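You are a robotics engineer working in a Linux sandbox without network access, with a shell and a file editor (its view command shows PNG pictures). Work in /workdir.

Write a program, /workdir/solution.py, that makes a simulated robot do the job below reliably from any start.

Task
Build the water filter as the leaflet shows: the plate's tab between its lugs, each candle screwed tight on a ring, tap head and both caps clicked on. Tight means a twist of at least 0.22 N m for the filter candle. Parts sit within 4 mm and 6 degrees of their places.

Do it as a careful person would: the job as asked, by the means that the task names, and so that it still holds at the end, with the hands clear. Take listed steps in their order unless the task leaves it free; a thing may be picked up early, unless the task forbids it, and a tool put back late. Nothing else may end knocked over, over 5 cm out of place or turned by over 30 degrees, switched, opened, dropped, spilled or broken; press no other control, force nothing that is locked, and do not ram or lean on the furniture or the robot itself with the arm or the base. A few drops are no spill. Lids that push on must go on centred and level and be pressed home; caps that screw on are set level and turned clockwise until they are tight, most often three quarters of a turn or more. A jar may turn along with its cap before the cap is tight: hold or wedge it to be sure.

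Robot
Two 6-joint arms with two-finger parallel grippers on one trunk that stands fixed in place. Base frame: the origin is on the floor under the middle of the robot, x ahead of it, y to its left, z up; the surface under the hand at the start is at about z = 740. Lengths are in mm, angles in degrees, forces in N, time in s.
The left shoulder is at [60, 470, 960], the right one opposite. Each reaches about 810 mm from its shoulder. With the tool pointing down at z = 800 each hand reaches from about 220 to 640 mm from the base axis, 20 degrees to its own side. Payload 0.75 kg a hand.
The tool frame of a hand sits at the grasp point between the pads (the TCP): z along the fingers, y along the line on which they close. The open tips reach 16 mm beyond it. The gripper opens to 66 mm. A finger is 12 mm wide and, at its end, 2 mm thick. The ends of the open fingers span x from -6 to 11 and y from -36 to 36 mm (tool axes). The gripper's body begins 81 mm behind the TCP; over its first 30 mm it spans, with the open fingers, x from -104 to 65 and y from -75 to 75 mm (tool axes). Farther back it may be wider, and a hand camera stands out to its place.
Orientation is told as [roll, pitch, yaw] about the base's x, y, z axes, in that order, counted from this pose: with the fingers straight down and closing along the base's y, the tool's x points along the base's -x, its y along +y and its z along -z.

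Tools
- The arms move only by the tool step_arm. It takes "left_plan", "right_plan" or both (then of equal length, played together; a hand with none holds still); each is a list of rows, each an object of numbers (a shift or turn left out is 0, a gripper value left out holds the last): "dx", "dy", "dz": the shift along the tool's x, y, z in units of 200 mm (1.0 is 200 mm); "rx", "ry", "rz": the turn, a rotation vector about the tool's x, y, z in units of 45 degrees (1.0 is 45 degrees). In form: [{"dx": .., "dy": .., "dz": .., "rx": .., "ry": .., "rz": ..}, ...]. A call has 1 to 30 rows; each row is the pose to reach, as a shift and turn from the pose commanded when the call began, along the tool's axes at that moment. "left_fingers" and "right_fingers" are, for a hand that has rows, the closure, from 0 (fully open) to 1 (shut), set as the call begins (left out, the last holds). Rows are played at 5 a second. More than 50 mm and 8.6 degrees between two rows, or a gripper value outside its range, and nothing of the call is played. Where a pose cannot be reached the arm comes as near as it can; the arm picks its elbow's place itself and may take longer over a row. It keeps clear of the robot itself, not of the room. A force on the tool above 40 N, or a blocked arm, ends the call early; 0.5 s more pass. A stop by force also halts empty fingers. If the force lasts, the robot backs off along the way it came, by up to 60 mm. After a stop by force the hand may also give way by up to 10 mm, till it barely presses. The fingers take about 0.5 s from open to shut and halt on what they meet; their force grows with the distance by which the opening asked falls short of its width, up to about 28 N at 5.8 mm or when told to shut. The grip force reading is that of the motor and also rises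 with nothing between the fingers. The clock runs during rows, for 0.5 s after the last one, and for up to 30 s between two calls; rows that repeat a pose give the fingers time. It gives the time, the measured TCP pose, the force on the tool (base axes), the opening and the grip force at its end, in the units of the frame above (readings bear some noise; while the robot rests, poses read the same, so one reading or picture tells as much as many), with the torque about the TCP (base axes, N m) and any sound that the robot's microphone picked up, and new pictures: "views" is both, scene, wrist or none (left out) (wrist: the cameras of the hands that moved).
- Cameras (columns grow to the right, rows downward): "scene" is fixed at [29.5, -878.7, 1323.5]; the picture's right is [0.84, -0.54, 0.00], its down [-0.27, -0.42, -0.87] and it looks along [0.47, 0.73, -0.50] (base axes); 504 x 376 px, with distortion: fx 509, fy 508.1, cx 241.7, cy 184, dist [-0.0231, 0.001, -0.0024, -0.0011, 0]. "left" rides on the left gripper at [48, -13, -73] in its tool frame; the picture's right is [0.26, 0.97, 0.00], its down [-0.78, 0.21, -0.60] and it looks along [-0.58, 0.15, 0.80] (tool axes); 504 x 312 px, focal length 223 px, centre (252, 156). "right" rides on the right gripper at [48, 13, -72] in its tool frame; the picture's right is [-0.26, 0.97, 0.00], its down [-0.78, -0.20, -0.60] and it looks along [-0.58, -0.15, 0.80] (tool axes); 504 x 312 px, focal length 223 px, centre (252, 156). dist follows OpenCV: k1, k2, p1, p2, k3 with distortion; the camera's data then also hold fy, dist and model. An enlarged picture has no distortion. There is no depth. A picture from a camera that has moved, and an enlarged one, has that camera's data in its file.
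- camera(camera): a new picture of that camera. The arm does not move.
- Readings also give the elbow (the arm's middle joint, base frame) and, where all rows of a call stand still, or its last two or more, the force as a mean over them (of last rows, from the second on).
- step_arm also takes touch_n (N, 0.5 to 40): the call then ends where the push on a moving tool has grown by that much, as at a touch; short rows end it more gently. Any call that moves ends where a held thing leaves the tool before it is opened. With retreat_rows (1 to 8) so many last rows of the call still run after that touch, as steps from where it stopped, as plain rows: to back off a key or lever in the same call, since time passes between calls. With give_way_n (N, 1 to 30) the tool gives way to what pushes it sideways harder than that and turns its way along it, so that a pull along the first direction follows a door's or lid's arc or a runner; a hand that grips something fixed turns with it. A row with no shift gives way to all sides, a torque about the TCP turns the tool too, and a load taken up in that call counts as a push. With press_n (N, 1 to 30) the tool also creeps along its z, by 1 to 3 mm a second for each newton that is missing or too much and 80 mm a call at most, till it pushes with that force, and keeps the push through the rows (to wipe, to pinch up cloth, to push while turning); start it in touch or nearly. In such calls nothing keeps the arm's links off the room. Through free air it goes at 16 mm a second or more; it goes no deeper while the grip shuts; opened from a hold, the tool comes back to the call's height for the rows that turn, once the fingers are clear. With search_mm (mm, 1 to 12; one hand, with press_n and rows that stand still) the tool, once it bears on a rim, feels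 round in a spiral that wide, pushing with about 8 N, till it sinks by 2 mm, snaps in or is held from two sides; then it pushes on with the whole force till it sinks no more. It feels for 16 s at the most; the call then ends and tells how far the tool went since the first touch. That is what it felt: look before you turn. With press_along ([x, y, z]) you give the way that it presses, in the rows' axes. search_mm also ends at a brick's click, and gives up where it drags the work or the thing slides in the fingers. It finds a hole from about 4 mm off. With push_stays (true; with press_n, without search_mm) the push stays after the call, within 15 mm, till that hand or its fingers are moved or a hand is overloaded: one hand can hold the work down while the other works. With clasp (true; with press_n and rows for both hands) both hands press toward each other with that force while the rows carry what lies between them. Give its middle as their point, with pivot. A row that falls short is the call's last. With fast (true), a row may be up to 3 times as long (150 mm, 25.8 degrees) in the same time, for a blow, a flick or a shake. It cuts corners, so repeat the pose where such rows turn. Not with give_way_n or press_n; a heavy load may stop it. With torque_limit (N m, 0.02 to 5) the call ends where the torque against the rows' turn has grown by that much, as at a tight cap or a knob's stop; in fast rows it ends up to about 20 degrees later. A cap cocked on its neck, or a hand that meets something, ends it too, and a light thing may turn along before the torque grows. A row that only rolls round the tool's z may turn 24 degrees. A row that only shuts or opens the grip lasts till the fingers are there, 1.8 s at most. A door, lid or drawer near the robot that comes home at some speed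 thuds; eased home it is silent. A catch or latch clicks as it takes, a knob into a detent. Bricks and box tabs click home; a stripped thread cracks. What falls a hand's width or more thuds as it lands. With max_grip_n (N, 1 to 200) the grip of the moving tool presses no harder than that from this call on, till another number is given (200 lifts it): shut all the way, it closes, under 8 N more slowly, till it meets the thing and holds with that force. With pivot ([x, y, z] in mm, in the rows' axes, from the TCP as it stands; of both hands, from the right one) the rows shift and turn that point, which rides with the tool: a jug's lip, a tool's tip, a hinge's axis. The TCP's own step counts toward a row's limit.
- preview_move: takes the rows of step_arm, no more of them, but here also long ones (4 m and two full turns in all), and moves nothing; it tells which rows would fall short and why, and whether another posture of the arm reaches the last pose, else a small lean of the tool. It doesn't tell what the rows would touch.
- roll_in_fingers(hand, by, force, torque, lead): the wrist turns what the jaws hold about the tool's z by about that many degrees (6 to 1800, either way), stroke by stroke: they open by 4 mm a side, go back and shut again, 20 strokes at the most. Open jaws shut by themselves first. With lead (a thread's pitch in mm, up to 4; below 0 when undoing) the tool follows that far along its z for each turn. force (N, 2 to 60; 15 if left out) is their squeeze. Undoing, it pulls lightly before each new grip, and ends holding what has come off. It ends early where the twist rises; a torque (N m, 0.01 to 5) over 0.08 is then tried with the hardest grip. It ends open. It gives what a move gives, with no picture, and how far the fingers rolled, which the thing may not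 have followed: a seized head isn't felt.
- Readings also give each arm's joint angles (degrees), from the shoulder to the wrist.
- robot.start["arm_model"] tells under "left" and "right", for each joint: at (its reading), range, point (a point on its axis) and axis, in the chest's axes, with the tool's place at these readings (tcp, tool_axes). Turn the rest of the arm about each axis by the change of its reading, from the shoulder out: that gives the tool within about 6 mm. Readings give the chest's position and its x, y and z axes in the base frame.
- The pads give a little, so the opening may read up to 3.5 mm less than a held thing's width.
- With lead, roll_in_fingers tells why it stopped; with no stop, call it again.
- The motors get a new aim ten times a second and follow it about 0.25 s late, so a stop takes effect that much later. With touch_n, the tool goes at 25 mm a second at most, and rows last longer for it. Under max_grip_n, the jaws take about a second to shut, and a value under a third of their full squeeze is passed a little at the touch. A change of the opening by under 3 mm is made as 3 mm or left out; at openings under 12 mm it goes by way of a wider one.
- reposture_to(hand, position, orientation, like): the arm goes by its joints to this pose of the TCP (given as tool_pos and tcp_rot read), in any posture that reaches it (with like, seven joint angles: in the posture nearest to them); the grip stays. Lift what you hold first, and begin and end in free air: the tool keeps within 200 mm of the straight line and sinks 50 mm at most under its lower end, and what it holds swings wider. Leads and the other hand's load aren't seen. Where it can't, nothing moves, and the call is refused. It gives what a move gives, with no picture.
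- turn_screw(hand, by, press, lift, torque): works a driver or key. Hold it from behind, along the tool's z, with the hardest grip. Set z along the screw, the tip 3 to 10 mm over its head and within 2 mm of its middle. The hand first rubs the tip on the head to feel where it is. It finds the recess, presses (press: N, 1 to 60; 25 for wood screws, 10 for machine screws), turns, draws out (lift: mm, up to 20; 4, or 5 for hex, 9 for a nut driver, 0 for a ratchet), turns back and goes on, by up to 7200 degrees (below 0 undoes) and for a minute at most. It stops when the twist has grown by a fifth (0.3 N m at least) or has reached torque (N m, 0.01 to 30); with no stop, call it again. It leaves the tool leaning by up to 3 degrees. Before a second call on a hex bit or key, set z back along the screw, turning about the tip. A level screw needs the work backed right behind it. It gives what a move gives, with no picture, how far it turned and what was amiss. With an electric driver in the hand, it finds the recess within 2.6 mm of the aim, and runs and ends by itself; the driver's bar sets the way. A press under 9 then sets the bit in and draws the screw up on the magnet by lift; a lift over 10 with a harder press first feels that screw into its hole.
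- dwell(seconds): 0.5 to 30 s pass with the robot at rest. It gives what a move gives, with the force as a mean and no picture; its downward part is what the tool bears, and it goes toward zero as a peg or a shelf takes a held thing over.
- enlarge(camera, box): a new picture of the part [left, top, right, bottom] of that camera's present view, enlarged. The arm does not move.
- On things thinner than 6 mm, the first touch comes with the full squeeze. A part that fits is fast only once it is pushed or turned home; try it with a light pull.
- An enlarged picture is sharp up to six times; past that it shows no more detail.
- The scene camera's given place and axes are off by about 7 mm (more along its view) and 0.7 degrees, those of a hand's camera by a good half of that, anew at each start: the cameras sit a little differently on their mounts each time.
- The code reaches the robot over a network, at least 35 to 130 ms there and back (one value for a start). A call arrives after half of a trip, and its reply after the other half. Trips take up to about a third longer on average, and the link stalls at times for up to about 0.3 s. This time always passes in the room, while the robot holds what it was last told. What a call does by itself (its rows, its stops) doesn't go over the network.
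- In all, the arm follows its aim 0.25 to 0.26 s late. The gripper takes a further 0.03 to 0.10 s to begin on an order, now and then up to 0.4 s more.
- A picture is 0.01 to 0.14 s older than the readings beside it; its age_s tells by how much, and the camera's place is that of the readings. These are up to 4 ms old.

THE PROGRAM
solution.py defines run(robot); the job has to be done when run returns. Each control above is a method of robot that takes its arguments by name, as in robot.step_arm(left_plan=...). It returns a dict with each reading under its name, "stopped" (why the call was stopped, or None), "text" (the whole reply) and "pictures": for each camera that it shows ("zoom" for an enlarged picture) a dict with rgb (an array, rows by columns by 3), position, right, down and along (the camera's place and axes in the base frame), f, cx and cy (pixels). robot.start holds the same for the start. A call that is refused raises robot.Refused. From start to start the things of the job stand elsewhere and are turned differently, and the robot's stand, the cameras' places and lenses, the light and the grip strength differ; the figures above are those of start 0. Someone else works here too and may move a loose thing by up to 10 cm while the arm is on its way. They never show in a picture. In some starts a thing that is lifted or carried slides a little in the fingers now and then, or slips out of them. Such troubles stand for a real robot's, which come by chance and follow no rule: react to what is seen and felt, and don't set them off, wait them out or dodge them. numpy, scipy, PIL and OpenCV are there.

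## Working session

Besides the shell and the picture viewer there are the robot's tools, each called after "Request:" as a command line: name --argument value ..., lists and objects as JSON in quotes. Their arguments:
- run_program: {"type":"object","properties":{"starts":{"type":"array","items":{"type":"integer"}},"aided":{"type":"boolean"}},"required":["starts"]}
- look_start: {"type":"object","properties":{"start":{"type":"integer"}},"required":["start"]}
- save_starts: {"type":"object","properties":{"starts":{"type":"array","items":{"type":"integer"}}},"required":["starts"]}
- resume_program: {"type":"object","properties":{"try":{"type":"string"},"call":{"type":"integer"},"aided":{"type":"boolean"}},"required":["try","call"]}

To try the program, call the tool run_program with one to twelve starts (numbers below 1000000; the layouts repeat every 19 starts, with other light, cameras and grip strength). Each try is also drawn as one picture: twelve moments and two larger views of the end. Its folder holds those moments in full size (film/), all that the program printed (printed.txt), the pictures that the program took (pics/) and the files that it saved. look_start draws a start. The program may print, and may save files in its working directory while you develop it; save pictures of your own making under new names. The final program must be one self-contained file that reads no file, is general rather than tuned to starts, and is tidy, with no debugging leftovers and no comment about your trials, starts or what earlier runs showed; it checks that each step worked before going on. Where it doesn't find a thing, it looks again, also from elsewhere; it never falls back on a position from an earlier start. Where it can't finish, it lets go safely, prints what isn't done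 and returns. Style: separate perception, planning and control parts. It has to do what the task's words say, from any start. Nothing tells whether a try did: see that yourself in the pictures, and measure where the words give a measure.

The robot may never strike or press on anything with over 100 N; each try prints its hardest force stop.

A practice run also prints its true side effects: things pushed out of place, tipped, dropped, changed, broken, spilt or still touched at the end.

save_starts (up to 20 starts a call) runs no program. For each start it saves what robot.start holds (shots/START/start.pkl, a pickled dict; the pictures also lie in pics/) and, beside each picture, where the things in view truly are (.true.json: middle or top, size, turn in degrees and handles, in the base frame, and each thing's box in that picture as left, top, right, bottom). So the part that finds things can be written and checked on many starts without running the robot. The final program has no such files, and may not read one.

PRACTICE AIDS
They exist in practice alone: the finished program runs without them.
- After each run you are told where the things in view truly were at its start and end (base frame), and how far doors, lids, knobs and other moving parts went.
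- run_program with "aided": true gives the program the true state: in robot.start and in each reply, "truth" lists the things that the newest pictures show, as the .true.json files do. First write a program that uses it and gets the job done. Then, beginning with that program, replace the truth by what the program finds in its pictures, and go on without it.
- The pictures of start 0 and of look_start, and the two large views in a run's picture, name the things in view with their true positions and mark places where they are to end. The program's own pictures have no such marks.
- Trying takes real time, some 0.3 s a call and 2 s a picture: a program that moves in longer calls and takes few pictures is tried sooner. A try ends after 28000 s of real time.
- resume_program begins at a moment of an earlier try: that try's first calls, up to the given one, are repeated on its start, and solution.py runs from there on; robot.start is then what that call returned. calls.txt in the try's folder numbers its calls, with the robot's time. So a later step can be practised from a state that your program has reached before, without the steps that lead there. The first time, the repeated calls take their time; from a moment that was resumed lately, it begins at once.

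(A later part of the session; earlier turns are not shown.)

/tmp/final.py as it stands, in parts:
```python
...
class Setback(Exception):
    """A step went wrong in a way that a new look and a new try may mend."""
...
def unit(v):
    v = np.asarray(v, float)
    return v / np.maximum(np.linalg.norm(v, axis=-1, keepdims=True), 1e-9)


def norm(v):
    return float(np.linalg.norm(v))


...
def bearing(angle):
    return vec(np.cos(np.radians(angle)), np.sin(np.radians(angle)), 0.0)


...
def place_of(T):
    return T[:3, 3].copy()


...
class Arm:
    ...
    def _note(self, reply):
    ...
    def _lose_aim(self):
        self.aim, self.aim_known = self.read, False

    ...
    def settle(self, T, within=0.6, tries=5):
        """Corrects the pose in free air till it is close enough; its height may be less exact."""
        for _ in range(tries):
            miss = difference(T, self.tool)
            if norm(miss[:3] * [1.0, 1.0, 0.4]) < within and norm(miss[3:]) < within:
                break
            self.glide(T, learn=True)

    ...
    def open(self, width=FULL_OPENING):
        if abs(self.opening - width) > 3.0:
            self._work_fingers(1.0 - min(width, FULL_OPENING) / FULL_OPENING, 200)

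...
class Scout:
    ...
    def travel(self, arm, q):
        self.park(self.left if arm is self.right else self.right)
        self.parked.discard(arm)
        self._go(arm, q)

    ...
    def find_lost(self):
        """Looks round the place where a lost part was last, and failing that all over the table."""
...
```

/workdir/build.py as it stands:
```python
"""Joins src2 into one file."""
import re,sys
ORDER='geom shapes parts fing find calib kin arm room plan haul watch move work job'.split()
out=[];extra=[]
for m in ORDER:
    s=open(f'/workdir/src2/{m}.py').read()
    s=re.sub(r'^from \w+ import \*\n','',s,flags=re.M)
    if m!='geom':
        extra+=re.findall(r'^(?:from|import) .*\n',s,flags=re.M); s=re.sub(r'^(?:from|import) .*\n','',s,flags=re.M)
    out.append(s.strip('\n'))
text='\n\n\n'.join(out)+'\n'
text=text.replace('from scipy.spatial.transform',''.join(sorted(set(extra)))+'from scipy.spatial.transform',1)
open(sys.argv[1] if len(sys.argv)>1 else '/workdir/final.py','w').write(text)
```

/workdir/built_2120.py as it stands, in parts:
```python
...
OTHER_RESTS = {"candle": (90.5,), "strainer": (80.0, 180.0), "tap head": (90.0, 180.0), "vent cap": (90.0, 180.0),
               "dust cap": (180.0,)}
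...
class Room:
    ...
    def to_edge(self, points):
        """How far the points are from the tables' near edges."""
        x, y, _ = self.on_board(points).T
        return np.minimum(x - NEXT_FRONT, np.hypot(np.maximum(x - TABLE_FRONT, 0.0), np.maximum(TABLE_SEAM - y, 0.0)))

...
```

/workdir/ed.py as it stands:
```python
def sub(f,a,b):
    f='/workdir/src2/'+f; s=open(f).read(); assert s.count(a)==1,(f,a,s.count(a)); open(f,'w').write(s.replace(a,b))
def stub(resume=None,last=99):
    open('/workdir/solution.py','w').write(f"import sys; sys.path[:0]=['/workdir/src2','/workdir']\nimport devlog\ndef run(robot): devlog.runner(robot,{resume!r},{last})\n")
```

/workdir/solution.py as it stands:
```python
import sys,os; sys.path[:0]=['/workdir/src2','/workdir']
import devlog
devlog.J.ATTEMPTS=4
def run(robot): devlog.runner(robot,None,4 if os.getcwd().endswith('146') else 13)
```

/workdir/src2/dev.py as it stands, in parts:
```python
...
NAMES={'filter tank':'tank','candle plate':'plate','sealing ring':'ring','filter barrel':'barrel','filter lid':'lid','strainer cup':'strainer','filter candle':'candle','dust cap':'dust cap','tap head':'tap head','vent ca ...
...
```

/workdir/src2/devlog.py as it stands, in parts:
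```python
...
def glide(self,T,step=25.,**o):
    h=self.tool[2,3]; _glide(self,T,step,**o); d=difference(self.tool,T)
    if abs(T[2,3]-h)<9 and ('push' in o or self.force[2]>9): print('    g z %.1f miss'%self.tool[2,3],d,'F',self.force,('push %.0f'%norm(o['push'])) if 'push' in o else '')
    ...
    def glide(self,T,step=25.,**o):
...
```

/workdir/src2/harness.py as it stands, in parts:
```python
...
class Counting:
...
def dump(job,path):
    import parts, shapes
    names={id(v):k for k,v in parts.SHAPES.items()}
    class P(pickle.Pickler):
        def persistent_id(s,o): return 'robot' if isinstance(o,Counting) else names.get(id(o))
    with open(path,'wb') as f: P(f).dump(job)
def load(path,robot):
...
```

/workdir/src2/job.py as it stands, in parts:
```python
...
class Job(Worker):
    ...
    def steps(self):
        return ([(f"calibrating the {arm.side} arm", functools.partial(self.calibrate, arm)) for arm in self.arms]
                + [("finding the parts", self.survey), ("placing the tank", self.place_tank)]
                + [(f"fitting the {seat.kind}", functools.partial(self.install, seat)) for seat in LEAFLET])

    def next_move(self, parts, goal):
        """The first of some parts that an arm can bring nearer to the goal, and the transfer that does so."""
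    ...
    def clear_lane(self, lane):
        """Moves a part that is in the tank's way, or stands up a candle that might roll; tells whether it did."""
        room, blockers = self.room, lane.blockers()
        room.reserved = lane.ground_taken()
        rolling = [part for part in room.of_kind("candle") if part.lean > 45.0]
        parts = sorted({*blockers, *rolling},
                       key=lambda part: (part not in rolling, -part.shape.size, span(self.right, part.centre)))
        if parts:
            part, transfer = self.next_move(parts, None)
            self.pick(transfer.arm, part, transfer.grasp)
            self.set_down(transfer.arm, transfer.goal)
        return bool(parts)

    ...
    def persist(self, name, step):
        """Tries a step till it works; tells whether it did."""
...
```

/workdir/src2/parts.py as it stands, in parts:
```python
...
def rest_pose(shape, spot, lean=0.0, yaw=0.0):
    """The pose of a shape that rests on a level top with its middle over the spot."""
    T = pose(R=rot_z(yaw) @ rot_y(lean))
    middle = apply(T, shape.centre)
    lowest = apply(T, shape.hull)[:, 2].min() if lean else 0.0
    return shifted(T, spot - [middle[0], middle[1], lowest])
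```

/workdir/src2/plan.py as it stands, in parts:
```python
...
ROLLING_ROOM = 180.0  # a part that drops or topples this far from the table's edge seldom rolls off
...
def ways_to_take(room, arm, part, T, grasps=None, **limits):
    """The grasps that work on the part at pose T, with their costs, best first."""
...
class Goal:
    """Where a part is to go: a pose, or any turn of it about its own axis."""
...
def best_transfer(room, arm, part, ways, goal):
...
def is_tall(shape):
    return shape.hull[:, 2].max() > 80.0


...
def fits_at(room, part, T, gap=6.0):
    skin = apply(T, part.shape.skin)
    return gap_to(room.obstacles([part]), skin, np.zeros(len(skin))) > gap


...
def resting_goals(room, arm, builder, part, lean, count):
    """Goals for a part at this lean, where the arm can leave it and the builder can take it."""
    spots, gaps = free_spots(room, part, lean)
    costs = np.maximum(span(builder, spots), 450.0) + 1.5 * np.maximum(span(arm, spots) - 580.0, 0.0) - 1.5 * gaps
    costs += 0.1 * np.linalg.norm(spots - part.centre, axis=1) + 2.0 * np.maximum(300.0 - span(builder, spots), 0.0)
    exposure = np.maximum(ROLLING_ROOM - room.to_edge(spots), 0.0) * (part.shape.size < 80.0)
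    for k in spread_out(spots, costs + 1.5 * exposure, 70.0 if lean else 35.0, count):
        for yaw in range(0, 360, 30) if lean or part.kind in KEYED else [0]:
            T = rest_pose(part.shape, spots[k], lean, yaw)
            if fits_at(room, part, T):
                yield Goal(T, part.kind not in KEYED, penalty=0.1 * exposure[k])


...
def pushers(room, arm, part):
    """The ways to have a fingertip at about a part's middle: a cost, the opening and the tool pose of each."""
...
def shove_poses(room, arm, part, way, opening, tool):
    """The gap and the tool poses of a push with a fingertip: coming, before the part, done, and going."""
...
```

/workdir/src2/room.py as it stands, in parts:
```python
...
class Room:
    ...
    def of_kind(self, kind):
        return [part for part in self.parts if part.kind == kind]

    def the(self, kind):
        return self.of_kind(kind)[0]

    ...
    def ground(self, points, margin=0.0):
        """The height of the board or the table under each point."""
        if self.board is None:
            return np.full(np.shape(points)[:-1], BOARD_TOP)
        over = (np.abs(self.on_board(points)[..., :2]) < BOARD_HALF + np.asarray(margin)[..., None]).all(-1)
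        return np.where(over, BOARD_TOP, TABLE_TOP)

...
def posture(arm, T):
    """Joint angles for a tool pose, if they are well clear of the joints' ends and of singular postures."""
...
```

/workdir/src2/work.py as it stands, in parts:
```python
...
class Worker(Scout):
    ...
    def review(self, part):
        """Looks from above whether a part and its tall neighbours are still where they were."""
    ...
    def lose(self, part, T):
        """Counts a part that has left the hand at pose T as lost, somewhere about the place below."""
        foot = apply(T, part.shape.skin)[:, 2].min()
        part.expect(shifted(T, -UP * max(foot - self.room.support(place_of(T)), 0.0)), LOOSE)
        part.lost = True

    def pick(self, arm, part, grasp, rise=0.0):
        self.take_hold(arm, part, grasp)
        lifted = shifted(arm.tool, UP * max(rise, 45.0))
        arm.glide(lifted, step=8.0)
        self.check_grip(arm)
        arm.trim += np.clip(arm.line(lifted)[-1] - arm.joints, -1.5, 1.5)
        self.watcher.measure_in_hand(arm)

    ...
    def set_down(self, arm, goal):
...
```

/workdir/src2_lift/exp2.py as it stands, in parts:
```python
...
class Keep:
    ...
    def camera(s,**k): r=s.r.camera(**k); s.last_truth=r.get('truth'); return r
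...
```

```bash
cd /workdir; grep -n "next_transfer\|set_down\|review\|While\|== step\|shove" runs/072_start147/log.txt | sed -n 1,200p | awk '/step 3/,/step 4/ {print} /step 10/,/step 13/ {print}' | cut -c1-150; ls runs/072_start14[67]/*.pkl
```

```text
91:== step 3 placing the tank call 141 t 45.0
92: > review ('barrel', '[507.0 -257.7 752.2 lean 0.1 yaw -2.7]')
96: < next_transfer ('right', '0.1', ('wall', 1, 0), False) 5s
103: > set_down ('right', '[310.1 -866.1 740.0 lean 0.0 yaw 0.0]')
106: > review ('candle', '[459.9 -393.3 752.3 lean 0.0 yaw -0.1]')
110: < next_transfer ('right', '1.0', ('top', 62.0, 0), False) 3s
117: > set_down ('right', '[339.1 -755.9 740.0 lean 0.0 yaw 0.0]')
122: > review ('candle', '[554.6 -393.0 752.2 lean 0.0 yaw 0.1]')
125: < next_transfer ('right', '1.3', ('top', 62.0, 0), False) 3s
132: > set_down ('right', '[439.5 -805.0 740.0 lean 0.0 yaw 0.0]')
162: > review ('tank', '[516.1 -396.6 752.0 lean 0.0 yaw 105.7]')
188: > review ('tank', '[415.9 -642.7 740.0 lean 0.0 yaw 100.0]')
197:== step 4 fitting the tap head call 307 t 92.0
344:== step 10 fitting the candle call 622 t 136.0
345: > review ('candle', '[364.1 -394.2 752.7 lean 0.1 yaw -0.1]')
348: < next_transfer ('right', '0.1', ('top', 62.0, 0), True) 1s
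376:== step 11 fitting the candle call 704 t 140.0
377: > review ('candle', '[340.9 -757.7 740.0 lean 0.0 yaw -120.8]')
381: < next_transfer None 1s
382: > review ('candle', '[441.8 -807.1 740.0 lean 0.0 yaw -135.1]')
386: < next_transfer ('right', '1.2', ('top', 62.0, 0), True) 0s
414:== step 12 fitting the candle call 792 t 146.0
421: > review ('candle', '[341.2 -756.5 740.2 lean 0.0 yaw -120.8]')
425: < next_transfer None 1s
426: < plan_shove ('candle', '[341.5 -756.7 740.1 lean 0.0 yaw -120.8]', None) 14s
427: > review ('barrel', '[311.7 -869.3 740.0 lean 0.0 yaw -89.8]')
430: < next_transfer ('right', '0.1', ('wall', 1, 0), False) 6s
436: > set_down ('right', '[535.6 -354.2 752.0 lean 0.0 yaw 0.0]')
441:While fitting the candle: no arm could take the candle where it was.
448: > review ('candle', '[341.6 -756.7 740.1 lean 0.0 yaw -120.8]')
451: < next_transfer ('right', '5.5', ('body', 62.0, -20), False) 3s
458: > set_down ('right', '[319.6 -816.1 740.0 lean 0.0 yaw 0.0]')
462: > review ('candle', '[320.9 -817.5 740.0 lean 0.0 yaw -105.3]')
465: < next_transfer ('right', '0.6', ('top', 62.0, 0), True) 1s
495:== step 13 fitting the barrel call 959 t 185.0
runs/072_start146/ck00_0.pkl
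runs/072_start146/ck01_24.pkl
runs/072_start146/ck02_40.pkl
runs/072_start146/ck03_139.pkl
runs/072_start146/ck04_295.pkl
runs/072_start146/views.pkl
runs/072_start147/ck00_0.pkl
runs/072_start147/ck01_24.pkl
runs/072_start147/ck02_42.pkl
runs/072_start147/ck03_141.pkl
runs/072_start147/ck04_307.pkl
runs/072_start147/ck05_356.pkl
runs/072_start147/ck06_440.pkl
runs/072_start147/ck07_485.pkl
runs/072_start147/ck08_527.pkl
runs/072_start147/ck09_573.pkl
runs/072_start147/ck10_622.pkl
runs/072_start147/ck11_704.pkl
runs/072_start147/ck12_792.pkl
runs/072_start147/ck13_959.pkl
runs/072_start147/fail_831.pkl
runs/072_start147/views.pkl
```

```bash
cd /workdir && python3 - <<'E'
from ed import *
sub('plan.py',"* (part.shape.size < 80.0)","* (not is_tall(part.shape) and part.kind in OTHER_RESTS)")
sub('job.py','''        """Moves a part that is in the tank's way, or stands up a candle that might roll; tells whether it did."""''','''        """Moves a part that is in the tank's way, or stands up a tall one that might roll; tells whether it did."""''')
sub('job.py','''[part for part in room.of_kind("candle") if part.lean > 45.0]''','''[part for part in room.parts if is_tall(part.shape) and part.lean > 45.0]''')
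s=open('src2/devlog.py').read()
s+='''
def logged_run(f):
    with open('log.txt','w',buffering=1) as o, contextlib.redirect_stdout(o):
        try: f()
        except Exception: traceback.print_exc(file=o)
    print(''.join(l for l in open('log.txt') if l.startswith(('While','END')) or 'Error' in l)[:900])
def truth_of(job,kind):
    for c in ('right','scene'):
        for t in job.right.robot.camera(camera=c).get('truth',[]):
            if NAMES.get(t['name'])==kind: print('   truth',kind,t['centre'],t['tilt'])
def after_setback(step):
    once=[1]
    def again():
        if once: raise Setback('resumed%d'%once.pop())
        step()
    return again
def graft(robot,ck,n,kind,k):
    """Continues another try's state with a checkpoint's job, one part lost."""
    robot=harness.Counting(robot,n); job=harness.load(ck,robot)
    for arm in job.arms: arm._note(robot.start); arm._lose_aim()
    job.parked=set(); p=job.room.the(kind); job.lose(p,p.pose)
    print('END',job.persist('x',after_setback(job.steps()[k][1])))
    return job
def lay(job,part,goals):
    job.review(part); arm=job.right; ways=ways_to_take(job.room,arm,part,part.pose)
    for g in goals:
        t=best_transfer(job.room,arm,part,ways,g)
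        if t is not None:
            job.pick(arm,part,t.grasp); job.set_down(arm,g); return True
def stand_up(job,part):
    for _ in range(4):
        job.review(part)
        if part.lean<5: return
        p,t=job.next_move([part],None); job.pick(t.arm,p,t.grasp); job.set_down(t.arm,t.goal)
def against_tank(job,angles):
    import plan
    room=job.room; arm=job.right; axis=place_of(room.the('tank').pose); done=0
    for a in angles:
        ok=False
        for p in sorted(room.of_kind('candle'),key=lambda p:p.lean):
            if p.seat or p.lean>5: continue
            gs=[]
            for r in (165,175,190,205):
                spot=axis+bearing(a)*r; spot[2]=room.ground(spot)
                gs+=[Goal(T,True) for T in (rest_pose(p.shape,spot,90.5,a+y) for y in (90,-90,105,-75,75,-105)) if fits_at(room,p,T)]
            ok=lay(job,p,gs)
            if ok: break
        print('While STAGE',a,ok)
        if not ok: continue
        p.lost=True; job.find_lost()
        d=(axis-p.centre)*[1,1,0]; plan.SHOVE=norm(d)-112; best=None
        for c,op,tool in sorted(pushers(room,arm,p),key=lambda o:o[0]):
            gap,P=shove_poses(room,arm,p,unit(d),op,tool)
            if gap>2: best=op,P; break
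        plan.SHOVE=90.0
        if best:
            op,P=best; arm.open(op); job.travel(arm,posture(arm,P[0])); arm.settle(P[0],1,3); arm.glide(P[1],step=8.); arm.glide(P[2],step=4.); arm.glide(P[3],step=10.)
        truth_of(job,'candle'); p.lost=True
        harness.dump(job,'stage_%d.pkl'%arm.robot.n)
        print('END staged',a,bool(best),job.persist('staged',after_setback(lambda:stand_up(job,p))))
'''
open('src2/devlog.py','w').write(s)
open('solution.py','w').write("""import sys,os; sys.path[:0]=['/workdir/src2','/workdir']
import devlog
devlog.J.ATTEMPTS=5
def run(robot):
    def f():
        job=devlog.graft(robot,'/workdir/runs/072_start146/ck03_139.pkl',157,'barrel',3)
        devlog.harness.dump(job,'ck04_%d.pkl'%job.right.robot.n)
    devlog.logged_run(f)
""")
E
```

```text
(no output)
```

Request:
resume_program --try "071_start146" --call 157 --aided true

```text
start 146: the program ran to its end; ended at 652 s after 186 calls; force stops 0; side effects: none; picture: runs/073_start146/film.png
truly, at the start (base frame, mm): filter tank middle [468.0, -69.0, 848.0], turned -91.0 degrees; candle plate middle [511.0, 136.0, 780.0], turned -91.0 degrees; sealing ring middle [379.0, -182.0, 762.0], turned -91.0 degrees; sealing ring middle [378.0, -252.0, 762.0], turned -91.0 degrees; sealing ring middle [377.0, -322.0, 762.0], turned -91.0 degrees; filter barrel middle [531.0, -261.0, 819.0], turned -87.0 degrees; filter lid middle [363.0, 263.0, 766.0], turned -91.0 degrees; strainer cup middle [499.0, 323.0, 773.0], turned -55.0 degrees; filter candle middle [550.0, -440.0, 803.0], turned -91.0 degrees; filter candle middle [455.0, -438.0, 803.0], turned -91.0 degrees; filter candle middle [360.0, -437.0, 803.0], turned -91.0 degrees; dust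 cap middle [325.0, 119.0, 760.0], turned -91.0 degrees; tap head middle [328.0, 29.0, 766.0], turned -91.0 degrees; vent cap middle [289.0, -221.0, 761.0], turned 57.0 degrees; black work board middle [436.0, -68.0, 754.0], turned -91.0 degrees
truly, at the end (base frame, mm): filter tank middle [372.0, -645.0, 837.0], turned -172.0 degrees; candle plate middle [511.0, 136.0, 780.0], turned -91.0 degrees; sealing ring middle [379.0, -182.0, 762.0], turned -91.0 degrees; sealing ring middle [381.0, -251.0, 766.0], turned -89.0 degrees; sealing ring middle [377.0, -322.0, 762.0], turned -91.0 degrees; filter barrel middle [220.0, -807.0, 807.0], turned 33.0 degrees; filter lid middle [363.0, 263.0, 766.0], turned -91.0 degrees; strainer cup middle [499.0, 323.0, 773.0], turned -55.0 degrees; filter candle middle [303.0, -295.0, 803.0], turned -65.0 degrees; filter candle middle [169.0, -954.0, 791.0], turned -166.0 degrees; filter candle middle [360.0, -437.0, 803.0], turned -91.0 degrees; dust cap middle [325.0, 119.0, 760.0], turned -91.0 degrees; tap head middle [328.0, 29.0, 766.0], turned -91.0 degrees; vent cap middle [289.0, -221.0, 761.0], turned 57.0 degrees
While x: resumed1.
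END True
```

```bash
cd /workdir; cut -c1-170 runs/073_start146/log.txt | head -90; ls runs/073_start146/*.pkl
```

```text
While x: resumed1.
  m1 barrel 0.54/0.76 d [ 0.9  2.  -2.3  1.  -2.3 -0.2] 0.1s
  m2 barrel 0.10/0.69 d [ 3.5  2.8 -2.  -0.8 -1.   0.6] 0.2s
  m3 barrel 0.06/0.64 d [-0.6  0.5 -3.1  0.2  1.3  1.1] 0.2s
  m4 barrel 0.20/0.65 d [-10.1 -11.7  -8.1  -1.4   4.   -2.8] 0.2s
  m5 barrel 0.06/0.62 d [14.5 10.1  7.9  3.7 -3.1 -0.1] 0.2s
  m6 barrel 0.09/0.61 d [-2.1  1.4 -2.6  0.6 -0.1  1.5] 0.2s
  m7 barrel 0.54/0.76 d [ 1.3  2.2 -2.   1.  -2.3 -0.2] 0.1s
  m8 barrel 0.10/0.69 d [ 2.6  1.7 -5.  -0.8 -1.   0.6] 0.2s
  m9 barrel 0.06/0.64 d [-1.  -2.1 -0.   0.2  1.3  1.1] 0.2s
  m10 barrel 0.20/0.65 d [-11.8  -5.3   2.1  -1.4   4.   -2.8] 0.2s
  m11 barrel 0.06/0.62 d [14.6 10.7 -3.4  3.7 -3.1 -0.1] 0.2s
  m12 barrel 0.09/0.61 d [ 1.5  0.9 -3.7  0.5 -0.1  1.6] 0.2s
  m13 barrel 0.54/0.68 d [-0.   1.6  0.2 -0.3  0.5 -0.2] 0.1s
 < identify ('barrel', True, 1, '[463.3 -327.3 834.0 lean 90.0 yaw 110.1]', '[417.8 -196.4 832.2 lean 90.1 yaw -162.5]') 3s
 > review ('barrel', '[417.8 -196.4 832.2 lean 90.1 yaw -162.5]')
  m14 barrel 0.47/0.75 d [ 0.  -0.3 -0.1 -0.1  0.   0. ] 0.2s
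  m15 barrel 0.50/0.73 d [-0.1 -0.2  0.1 -0.  -0.   0. ] 0.1s
  m16 candle 0.59/0.89 d [ 0.6  0.8  0.2  0.   0.  -0.1] 0.1s
  m17 candle 0.64/1.00 d [ 1.2  0.1  0.2  0.   0.  -0.1] 0.0s
 < next_transfer ('right', '42.3', ('wall', -1, 52), False) 3s
 > take_hold ('right', 'barrel', ('wall', -1, 52), '[417.8 -196.7 832.1 lean 90.0 yaw 20.3]', 'call', 177)
  m18 barrel 0.50/0.50 d [-3.   0.3  0.2  0.7 -1.8  0.4] 0.1s
 < take_hold ('open', 3.3) 0s
  m19 hand barrel 0.59/0.05 d [ 2.1  6.3  2.1  0.4  0.1 -2.4] 0.5s
 > set_down ('right', '[237.4 -803.1 740.0 lean 0.0 yaw 0.0]')
    g z 877.3 miss [ 0.9 -0.8  4.1 -0.1 -0.3 -0. ] F [ 3.2 -5.4 10.2] 
    g z 876.6 miss [-0.1 -1.3  5.9 -0.4 -0.1  0.2] F [ 3.8 -6.7 11.8] 
 < lower 4.6 0s
 > review ('candle', '[457.2 -435.9 752.6 lean 0.1 yaw -0.5]')
  m20 candle 0.75/1.00 d [-0.2  0.2  1.  -0.1 -0.2  0. ] 0.1s
  m21 candle 0.69/0.73 d [-0.6  0.9  0.1 -0.   0.   0. ] 0.1s
  m22 candle 0.65/1.00 d [-0.2  0.1  0.2 -0.   0.  -0. ] 0.1s
 < next_transfer ('right', '0.1', ('top', 62.0, 0), False) 3s
 > take_hold ('right', 'candle', ('top', 62.0, 0), '[457.1 -435.6 752.4 lean 0.0 yaw -0.6]', 'call', 205)
  m23 candle 0.75/1.00 d [-0.1 -0.2  1.2 -0.   0.1 -0. ] 0.1s
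  m24 candle 0.79/1.00 d [-0.1 -0.1 -0.  -0.   0.  -0. ] 0.1s
  m25 candle 0.79/1.00 d [-0.  -0.2  0.2 -0.   0.  -0. ] 0.1s
 < take_hold ('open', 47.1) 0s
  m26 hand candle 0.71/0.81 d [ 0.2  0.3 -0.4 -0.   0.1  0.1] 0.1s
 > set_down ('right', '[175.4 -952.3 740.0 lean 0.0 yaw 0.0]')
  m27 hand candle 0.59/0.81 d [ 0.1 -0.1 -0.1  0.  -0.   0. ] 0.1s
    g z 820.9 miss [-0.  -1.1  4.4 -0.3 -0.1 -0.1] F [ 2.1 -5.2 11.8] 
    g z 820.5 miss [ 0.2 -1.8  6.5 -0.6 -0.1 -0.1] F [  1.4 -10.8  14.4] 
 < lower 2.2 0s
 > review ('candle', '[552.3 -436.8 752.2 lean 0.1 yaw -0.6]')
  m28 candle 0.77/1.00 d [-0.9 -0.3  0.4 -0.1 -0.1  0. ] 0.1s
  m29 candle 0.68/1.00 d [-0.1  0.1  0.2  0.   0.  -0.1] 0.1s
 < next_transfer ('right', '0.1', ('top', 62.0, 0), False) 2s
 > take_hold ('right', 'candle', ('top', 62.0, 0), '[551.5 -437.0 752.2 lean 0.0 yaw -0.7]', 'call', 229)
  m30 candle 0.75/1.00 d [ 0.7  0.2  0.7 -0.   0.1  0. ] 0.1s
  m31 candle 0.79/1.00 d [ 0.1  0.2  0.   0.   0.  -0. ] 0.1s
  m32 candle 0.81/1.00 d [ 0.   0.1  0.1 -0.   0.   0. ] 0.1s
 < take_hold ('open', 47.1) 0s
  m33 hand candle 0.75/0.81 d [-0.2 -0.  -0.2  0.   0.1 -0. ] 0.1s
 > set_down ('right', '[304.0 -293.9 752.0 lean 0.0 yaw 0.0]')
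  m34 hand candle 0.72/0.85 d [-0.1 -0.1 -1.9 -0.1  0.1 -0. ] 0.1s
    g z 834.5 miss [ 0.3  0.5  1.9 -0.1  0.1  0.1] F [ 0.9  0.3 12.7] 
    g z 834.5 miss [ 0.6  0.6  4.4  0.  -0.1  0.1] F [-0.3 -0.7 19.3] 
 < lower 1.0 0s
 < next_drag ('right', ('wall', 1, 25), 37, '[512.2 -436.6 752.0 lean 0.0 yaw 104.2]') 1s
 > take_hold ('right', 'tank', ('wall', 1, 25), '[506.5 -67.1 751.9 lean 0.0 yaw 179.6]', 'call', 250)
  m35 tank 0.63/0.20 d [ 1.   1.2 -0.5  0.3 -0.2  0. ] 0.1s
 < take_hold ('open', 3.3) 0s
    heave miss [ 2.4 -4.3  2.2 -0.2  0.2 -1. ] F [21.1 13.  -3. ] el 83 open 2.7 true slip (array([ 7.5,  1.8, -2. , -6.6]), 0)
  m36 hand tank 0.79/0.10 d [10.   5.4 -0.4  0.9 -1.  -4.9] 0.6s
    heave miss [ 0.9 -2.   1.8  0.4  0.1 -0.8] F [16.6 14.4 -0.9] el 90 open 2.7 true slip (array([ 6.9, -2. , -2.3, -7.3]), 1)
  m37 hand tank 0.79/0.10 d [10.4  2.9  0.9  0.7 -0.6 -5.2] 0.6s
    heave miss [ 1.5 -3.9  1.8  0.2 -0.1 -0.9] F [16.3 12.  -3.8] el 96 open 2.7 true slip (array([ 6.8, -2.8, -2.2, -6.5]), 1)
  m38 hand tank 0.79/0.10 d [11.1  1.1 -0.3  0.6 -1.1 -4.9] 0.6s
    heave miss [-0.  -2.   1.9  0.2  0.1 -1.1] F [16.9 10.1 -3.6] el 101 open 2.7 true slip (array([ 6.2, -4.6, -2. , -6.6]), 1)
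  m39 hand tank 0.81/0.10 d [10.9 -2.4 -0.1  0.1 -1.4 -4. ] 0.6s
    heave miss [-2.2 -2.9  1.9  0.  -0.  -0.3] F [15.7 12.5  0.2] el 106 open 2.7 true slip (array([ 5.1, -5.4, -2. , -6.9]), 1)
  m40 hand tank 0.85/0.09 d [ 9.5 -3.1 -0.6  0.  -0.9 -4.8] 0.6s
    heave miss [-0.2 -0.2  1.8 -0.4  0.1 -0. ] F [15.2 11.9  0.5] el 109 open 2.7 true slip (array([ 3.6, -4.9, -1.3, -6.8]), 0)
  m41 hand tank 0.82/0.09 d [ 7.  -3.5  0.2  0.5  0.2 -6.3] 0.5s
    heave miss [ 0.3 -1.8  1.7 -0.3  0.3 -0. ] F [14.4 10.1 -0.1] el 112 open 2.7 true slip (array([ 4. , -5.6, -1.2, -6.6]), 0)
  m42 hand tank 0.82/0.09 d [ 8.5 -4.  -1.  -0.1 -0.8 -4.7] 0.6s
    heave miss [-0.5 -2.4  2.  -0.1  0.2 -0.1] F [15.6  8.7  0. ] el 114 open 2.7 true slip (array([ 3.2, -5.4, -1.6, -6.6]), 0)
  m43 hand tank 0.82/0.09 d [ 8.3 -4.3 -1.2 -0.2 -0.7 -4.7] 0.6s
    heave miss [-0.7 -2.1  1.6  0.2  0.  -0.5] F [15.   6.6 -0.4] el 116 open 2.7 true slip (array([ 2.9, -5.3, -2.9, -6.1]), 1)
  m44 hand tank 0.81/0.09 d [ 8.3 -3.8 -0.9  0.1 -0.6 -4.8] 0.5s
    heave miss [ 0.6 -0.   1.5 -0.2 -0.1  0.5] F [3.2 6.2 8.1] el 116 open 3.0 true slip (array([ 0.6, -2.5, -2.3, -4.2]), 1)
  m45 hand tank 0.82/0.10 d [ 4.6  0.9  0.8  1.3  0.  -3.9] 0.5s
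    g z 914.7 miss [ 0.9  0.7  2.7 -0.2 -0.1  0.5] F [-2.9  3.1 15. ] 
    g z 914.7 miss [ 1.   0.8  5.2 -0.4 -0.3  0.3] F [-1.1  2.7 18.6] 
 < lower 1.4 0s
 > review ('tank', '[513.1 -436.7 752.0 lean 0.0 yaw 105.1]')
  m46 tank 0.67/1.00 d [ 1.3  0.7  0.3  0.   0.  -2.9] 0.1s
  m47 tank 0.68/1.00 d [ 1.3  0.6  0.2 -0.   0.   4.1] 0.4s
runs/073_start146/ck04_343.pkl
runs/073_start146/fail_157.pkl
```

```bash
cd /workdir && tail -2 runs/073_start146/calls.txt; cat > solution.py <<'E'
import sys,os; sys.path[:0]=['/workdir/src2','/workdir']
import devlog
devlog.J.ATTEMPTS=6
def run(robot):
    def f():
        job=devlog.harness.load('/workdir/runs/073_start146/ck04_343.pkl',devlog.harness.Counting(robot,343))
        devlog.against_tank(job,(295,40,165,340))
    devlog.logged_run(f)
E
```

```text
342 651.7 s step_arm
343 651.8 s enlarge
```

Request:
resume_program --try "073_start146" --call 343 --aided true

```text
start 146: the program ran to its end; ended at 1360 s after 415 calls; force stops 0; side effects: none; picture: runs/074_start146/film.png
truly, at the start (base frame, mm): filter tank middle [468.0, -69.0, 848.0], turned -91.0 degrees; candle plate middle [511.0, 136.0, 780.0], turned -91.0 degrees; sealing ring middle [379.0, -182.0, 762.0], turned -91.0 degrees; sealing ring middle [378.0, -252.0, 762.0], turned -91.0 degrees; sealing ring middle [377.0, -322.0, 762.0], turned -91.0 degrees; filter barrel middle [531.0, -261.0, 819.0], turned -87.0 degrees; filter lid middle [363.0, 263.0, 766.0], turned -91.0 degrees; strainer cup middle [499.0, 323.0, 773.0], turned -55.0 degrees; filter candle middle [550.0, -440.0, 803.0], turned -91.0 degrees; filter candle middle [455.0, -438.0, 803.0], turned -91.0 degrees; filter candle middle [360.0,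 -437.0, 803.0], turned -91.0 degrees; dust cap middle [325.0, 119.0, 760.0], turned -91.0 degrees; tap head middle [328.0, 29.0, 766.0], turned -91.0 degrees; vent cap middle [289.0, -221.0, 761.0], turned 57.0 degrees; black work board middle [436.0, -68.0, 754.0], turned -91.0 degrees
truly, at the end (base frame, mm): filter tank middle [372.0, -645.0, 837.0], turned -172.0 degrees; candle plate middle [511.0, 136.0, 780.0], turned -91.0 degrees; sealing ring middle [379.0, -182.0, 762.0], turned -91.0 degrees; sealing ring middle [381.0, -251.0, 766.0], turned -89.0 degrees; sealing ring middle [377.0, -322.0, 762.0], turned -91.0 degrees; filter barrel middle [280.0, -866.0, 807.0], turned 34.0 degrees; filter lid middle [363.0, 263.0, 766.0], turned -91.0 degrees; strainer cup middle [499.0, 323.0, 773.0], turned -55.0 degrees; filter candle middle [459.0, -410.0, 803.0], turned -123.0 degrees; filter candle middle [307.0, -97.0, 803.0], turned -18.0 degrees; filter candle middle [359.0, -427.0, 803.0], turned 149.0 degrees; dust cap middle [325.0, 119.0, 760.0], turned -91.0 degrees; tap head middle [328.0, 29.0, 766.0], turned -91.0 degrees; vent cap middle [289.0, -221.0, 761.0], turned 57.0 degrees; black work board middle [436.0, -68.0, 754.0], turned -91.0 degrees
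While STAGE 295 True
While staged: resumed1.
While staged: no arm could take the candle where it was.
END staged 295 True True
While STAGE 40 True
While staged: resumed1.
While staged: no arm could take the candle where it was.
END staged 40 True True
While STAGE 165 None
While STAGE 340 True
While staged: resumed1.
While staged: no arm could take the candle where it was.
END staged 340 True True
```

```bash
cd /workdir; grep -n "STAGE\|END\|While\|shove\|truth\|next_transfer\|identify" runs/074_start146/log.txt | cut -c1-250; grep -c "stopped" runs/074_start146/replies.txt
```

```text
14:While STAGE 295 True
28: < identify ('candle', True, 1, '[498.7 -813.0 764.7 lean 90.5 yaw 23.4]', '[500.0 -810.1 762.9 lean 89.9 yaw -149.4]') 2s
29:   truth candle [430.0, -790.0, 764.0] 90
30:   truth candle [169.0, -954.0, 791.0] 0
31:   truth candle [360.0, -437.0, 803.0] 0
32:   truth candle [430.0, -790.0, 764.0] 90
33:   truth candle [169.0, -954.0, 791.0] 0
34:   truth candle [360.0, -437.0, 803.0] 0
35:While staged: resumed1.
49: < identify ('candle', True, 1, '[389.5 -811.6 764.7 lean 90.5 yaw -151.9]', '[481.7 -766.5 763.0 lean 89.8 yaw 178.3]') 2s
56: < next_transfer None 0s
57: < plan_shove ('candle', '[481.4 -766.5 765.2 lean 90.0 yaw 58.3]', ('right', 66.0, '[386.5 -849.2 768.2 lean 165.0 yaw -170.0]', '[563.2 -729.0 765.2 lean 90.0 yaw 58.3]')) 8s
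58:While staged: no arm could take the candle where it was.
72: < identify ('candle', True, 1, '[576.7 -719.9 764.7 lean 90.5 yaw 30.4]', '[562.4 -731.8 762.9 lean 89.8 yaw -166.0]') 2s
79: < next_transfer ('right', '19.6', ('body', 62.0, -110), False) 4s
96: < next_transfer ('right', '15.6', ('body', 62.0, -55), False) 2s
110:END staged 295 True True
126:While STAGE 40 True
140: < identify ('candle', True, 1, '[547.7 -609.1 764.7 lean 90.5 yaw -46.7]', '[546.8 -609.6 763.5 lean 90.2 yaw 8.7]') 2s
141:   truth candle [474.0, -612.0, 764.0] 90
142:   truth candle [360.0, -437.0, 803.0] 0
143:   truth candle [459.0, -410.0, 803.0] 0
144:   truth candle [474.0, -612.0, 764.0] 90
145:   truth candle [360.0, -437.0, 803.0] 0
146:While staged: resumed1.
160: < identify ('candle', True, 1, '[521.2 -633.8 764.7 lean 90.5 yaw -32.7]', '[521.2 -636.0 763.4 lean 89.5 yaw 140.9]') 2s
167: < next_transfer None 0s
168: < plan_shove ('candle', '[520.6 -635.6 764.2 lean 89.8 yaw 148.0]', ('right', 0.0, '[418.2 -559.4 772.2 lean 145.0 yaw -160.0]', '[596.5 -683.9 764.2 lean 89.8 yaw 148.0]')) 2s
169:While staged: no arm could take the candle where it was.
183: < identify ('candle', True, 1, '[553.8 -716.1 764.7 lean 90.5 yaw -53.8]', '[546.7 -702.3 763.3 lean 90.1 yaw 22.1]') 2s
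190: < next_transfer ('right', '41.7', ('body', 62.0, 110), False) 3s
206: < next_transfer ('right', '15.8', ('body', 62.0, -55), False) 3s
221:END staged 40 True True
232:While STAGE 165 None
247:While STAGE 340 True
261: < identify ('candle', True, 1, '[545.8 -692.0 764.7 lean 90.5 yaw 65.5]', '[507.9 -780.1 763.3 lean 89.9 yaw 25.2]') 2s
262:   truth candle [459.0, -410.0, 803.0] 0
263:   truth candle [307.0, -97.0, 803.0] 0
264:   truth candle [486.0, -721.0, 764.0] 90
265:   truth candle [459.0, -410.0, 803.0] 0
266:   truth candle [307.0, -97.0, 803.0] 0
267:   truth candle [486.0, -721.0, 764.0] 90
268:While staged: resumed1.
282: < identify ('candle', True, 1, '[506.9 -675.1 764.7 lean 90.5 yaw 65.5]', '[471.0 -765.0 763.8 lean 90.1 yaw -124.0]') 2s
289: < next_transfer None 0s
290: < plan_shove ('candle', '[471.4 -764.4 764.1 lean 90.0 yaw 61.6]', ('right', 66.0, '[500.2 -769.2 767.8 lean 165.0 yaw 110.0]', '[506.8 -681.7 764.1 lean 90.0 yaw 61.6]')) 3s
291:While staged: no arm could take the candle where it was.
305: < identify ('candle', True, 1, '[508.3 -681.5 764.7 lean 90.5 yaw -116.9]', '[510.1 -683.9 764.0 lean 89.9 yaw 58.0]') 2s
312: < next_transfer ('right', '17.1', ('body', 62.0, -55), False) 2s
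328:END staged 340 True True
0
```

```bash
cd /workdir && python3 build.py solution.py; python3 lint.py solution.py; awk 'length>120' solution.py; wc -l solution.py; python3 -c "import ast;ast.parse(open('solution.py').read())"; grep -n -i "start [0-9]\|trial\|debug\|open(\|imwrite\|truth" solution.py | head -20
```

```text
unused def run
unused arg edges _eye
unused arg edges _spacing
stored only set()
dups []
    exposure = np.maximum(ROLLING_ROOM - room.to_edge(spots), 0.0) * (not is_tall(part.shape) and part.kind in OTHER_RESTS)
3000 solution.py
1203:    def open(self, width=FULL_OPENING):
1224:        self.open(self.grasp.opening)
2221:            arm.open()
2226:        arm.open()
2256:        arm.open()
2478:        arm.open()
2491:        arm.open(grasp.opening)
2589:            arm.open(opening)
2735:        arm.open(arm.grasp.width + 10.0)
2936:                arm.open(arm.grasp.width + 10.0)
```

```bash
cd /workdir && grep -n -B4 -A4 "exposure = " src2/*.py
```

```text
src2/plan.py-231-    """Goals for a part at this lean, where the arm can leave it and the builder can take it."""
src2/plan.py-232-    spots, gaps = free_spots(room, part, lean)
src2/plan.py-233-    costs = np.maximum(span(builder, spots), 450.0) + 1.5 * np.maximum(span(arm, spots) - 580.0, 0.0) - 1.5 * gaps
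src2/plan.py-234-    costs += 0.1 * np.linalg.norm(spots - part.centre, axis=1) + 2.0 * np.maximum(300.0 - span(builder, spots), 0.0)
src2/plan.py:235:    exposure = np.maximum(ROLLING_ROOM - room.to_edge(spots), 0.0) * (not is_tall(part.shape) and part.kind in OTHER_RESTS)
src2/plan.py-236-    for k in spread_out(spots, costs + 1.5 * exposure, 70.0 if lean else 35.0, count):
src2/plan.py-237-        for yaw in range(0, 360, 30) if lean or part.kind in KEYED else [0]:
src2/plan.py-238-            T = rest_pose(part.shape, spots[k], lean, yaw)
src2/plan.py-239-            if fits_at(room, part, T):
```

```bash
cd /workdir && python3 - <<'E'
p='src2/plan.py'
s=open(p).read()
old="""    exposure = np.maximum(ROLLING_ROOM - room.to_edge(spots), 0.0) * (not is_tall(part.shape) and part.kind in OTHER_RESTS)
"""
new="""    may_roll = not is_tall(part.shape) and part.kind in OTHER_RESTS
    exposure = np.maximum(ROLLING_ROOM - room.to_edge(spots), 0.0) * may_roll
"""
assert old in s
open(p,'w').write(s.replace(old,new))
E
python3 build.py solution.py; python3 lint.py solution.py; awk 'length>120' solution.py; cp solution.py built_2300.py; diff built_2120.py built_2300.py
```

```text
unused def run
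unused arg edges _eye
unused arg edges _spacing
stored only set()
dups []
594c594
<                "dust cap": (180.0,)}
---
>                "dust cap": (180.0,), "barrel": (90.0,)}
1288a1289,1292
>     def swap_ends(self):
>         """Takes the other end for the top, for a part that is the same from both."""
>         self.expect(self.pose @ pose(2.0 * self.shape.centre, rot_y(180.0)), LOOSE)
> 
1352,1353c1356,1359
<         return max([(part.pose[2, 3] if part.seat else BOARD_TOP) + part.shape.hull[:, 2].max()
<                     for part in self.parts if part.lost], default=TABLE_TOP)
---
>         standing = [(part.pose[2, 3] if part.seat else BOARD_TOP) + part.shape.hull[:, 2].max()
>                     for part in self.parts if part.lost]
>         lying = [BOARD_TOP + np.ptp(shape.hull[:, 0]) for shape, _ in self.strays() if shape is SHAPES["barrel"]]
>         return max(standing + lying, default=TABLE_TOP)
1562a1569
> SHOVE = 90.0  # how far a part is pushed when it lies where no hand can take it
1788c1795,1796
<     exposure = np.maximum(ROLLING_ROOM - room.to_edge(spots), 0.0) * (part.kind in OTHER_RESTS)
---
>     may_roll = not is_tall(part.shape) and part.kind in OTHER_RESTS
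>     exposure = np.maximum(ROLLING_ROOM - room.to_edge(spots), 0.0) * may_roll
1843a1852,1917
> def ways_to_shove(room, part):
>     """The directions in which a part can slide freely, each after a cost for how it might roll on."""
>     obstacles, skin = room.obstacles([part]), apply(part.pose, part.shape.skin)
> 
>     def stays_clear(points, way, enough):
>         gaps = [gap_to(obstacles, points + way * shift, np.zeros(len(points)), enough)
>                 for shift in np.linspace(0.0, SHOVE, 7)]
>         return min(gaps) > gaps[0] - 3.0
> 
>     for angle in range(0, 360, 15):
>         way = bearing(heading(axis_of(part.pose)) + angle)
>         to_edge = room.to_edge(part.centre + way * (SHOVE + 60.0))
>         uphill = room.ground(skin + way * SHOVE).max() > room.ground(skin).max()
>         if to_edge > 50.0 and not uphill and stays_clear(part.centre[None], way, 30.0) and stays_clear(skin, way, 8.0):
>             rolls = abs(bearing(angle)[1]) * (45.0 < part.lean < 135.0)
>             yield 12.0 * rolls + 0.1 * max(ROLLING_ROOM - to_edge, 0.0), way
> 
> 
> def pushers(room, arm, part):
>     """The ways to have a fingertip at about a part's middle: a cost, the opening and the tool pose of each."""
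>     ground = room.ground(part.centre)
>     height = min(apply(part.pose, part.shape.hull)[:, 2].max() - ground, 50.0)
>     outward = unit((part.centre - room.the("tank").centre) * [1.0, 1.0, 0.0])
>     aims = [(cost, vec(*part.centre[:2], ground + 1.0) + (UP * up + outward * out) * height)
>             for cost, up, out in ((0.0, 0.4, 0.0), (2.5, 0.65, 0.0), (6.0, 0.5, 0.3))]
>     for azimuth, tilt, roll in itertools.product(range(0, 360, 20), (8, 15, 25, 35, 50), range(0, 360, 90)):
>         opening, R = FULL_OPENING * (roll % 180 > 0), tool_axes(azimuth, tilt) @ rot_z(roll)
>         for cost, aim in aims:
>             tool = pose(aim - R @ [PAD_MIDDLE, np.sign(R[2, 1]) * opening / 2, FINGERTIP], R)
>             if posture(arm, tool) is not None:
>                 yield cost + 0.1 * tilt + 0.05 * opening, opening, tool
> 
> 
> def shove_poses(room, arm, part, way, opening, tool):
>     """The gap and the tool poses of a push with a fingertip: coming, before the part, done, and going."""
>     (points, radii), itself = arm_balls(arm, posture(arm, tool), opening), [(part.shape, part.pose)]
>     backs = np.arange(part.shape.size + 30.0, 6.0, -4.0)
>     back = next((back + 4.0 for back in backs if gap_to(itself, points - way * back, radii) < 3.0), backs[0])
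>     start, end = shifted(tool, -way * back), shifted(tool, way * (SHOVE + 5.0 - back))
>     poses = [shifted(start, -axis_of(tool) * 70.0), start, end, shifted(end, -axis_of(tool) * 70.0 - way * 10.0)]
>     gap = 12.0
>     for k, T in enumerate(poses + [shifted(start, way * SHOVE / 2)]):
>         q = posture(arm, T)
>         if q is None or q[2] < LEAST_ELBOWS[1] or gap < 2.0:
>             return 0.0, None
>         points, radii = arm_balls(arm, q, opening)
>         gap = gap_to(room.obstacles([part]) + itself * (k == 0), points, radii, gap)
>         gap *= (points[:, 2] - radii > room.ground(points)).all()
>     return gap, poses
> 
> 
> def plan_shove(room, arms, part):
>     """The arm, opening, tool poses and the part's last pose for a push to where it is better to take; or None."""
>     best = np.inf, None
>     for arm in [arm for arm in arms if span(arm, part.centre) < 800.0 and room.support(part.centre) <= BOARD_TOP]:
>         options = sorted(pushers(room, arm, part), key=lambda option: option[0])
>         for risk, way in ways_to_shove(room, part):
>             T = shifted(part.pose, way * SHOVE)
>             risk += 0.5 * min([cost for cost, _ in ways_to_take(room, arm, part, T)], default=60.0)
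>             for cost, opening, tool in itertools.takewhile(lambda option: risk + option[0] < best[0], options):
>                 gap, poses = shove_poses(room, arm, part, way, opening, tool)
>                 if gap >= 2.0 and risk + cost + 12.0 - gap < best[0]:
>                     best = risk + cost + 12.0 - gap, (arm, opening, poses, T)
>     return best[1]
> 
> 
2510a2585,2600
>     def shove(self, part):
>         """Pushes a part along the table to where it can be taken; tells whether there was a way to."""
>         plan = plan_shove(self.room, self.arms, part)
>         if plan is not None:
>             arm, opening, (coming, start, end, going), T = plan
>             arm.open(opening)
>             self.travel(arm, posture(arm, coming))
>             arm.settle(coming, 1.0, 3)
>             part.expect(T, LOOSE)
>             part.lost = True
>             arm.glide(start, step=8.0)
>             arm.settle(start, 1.5, 2)
>             arm.glide(end, step=4.0)
>             arm.glide(going, step=10.0)
>         return plan is not None
> 
2760a2851,2853
>             if transfer is None and part.kind == "barrel" and part.lean > 45.0:
>                 part.swap_ends()
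>                 transfer = next_transfer(self.room, self.arms, self.right, part, goal)
2767c2860
<         """Moves one of a part's neighbours away from it."""
---
>         """Moves one of a part's neighbours away from it, or else the part away from them."""
2768a2862,2864
>         by_tank = norm((part.centre - place_of(room.the("tank").pose))[:2]) < 150.0
>         if by_tank and self.shove(part):
>             return
2776c2872,2875
<                 return self.set_down(transfer.arm, transfer.goal)
---
>                 self.set_down(transfer.arm, transfer.goal)
>                 return
>         if not by_tank:
>             self.shove(part)
2779c2878
<         """Moves a part that is in the tank's way, or stands up a candle that might roll; tells whether it did."""
---
>         """Moves a part that is in the tank's way, or stands up a tall one that might roll; tells whether it did."""
2782c2881
<         rolling = [part for part in room.of_kind("candle") if part.lean > 45.0]
---
>         rolling = [part for part in room.parts if is_tall(part.shape) and part.lean > 45.0]
```

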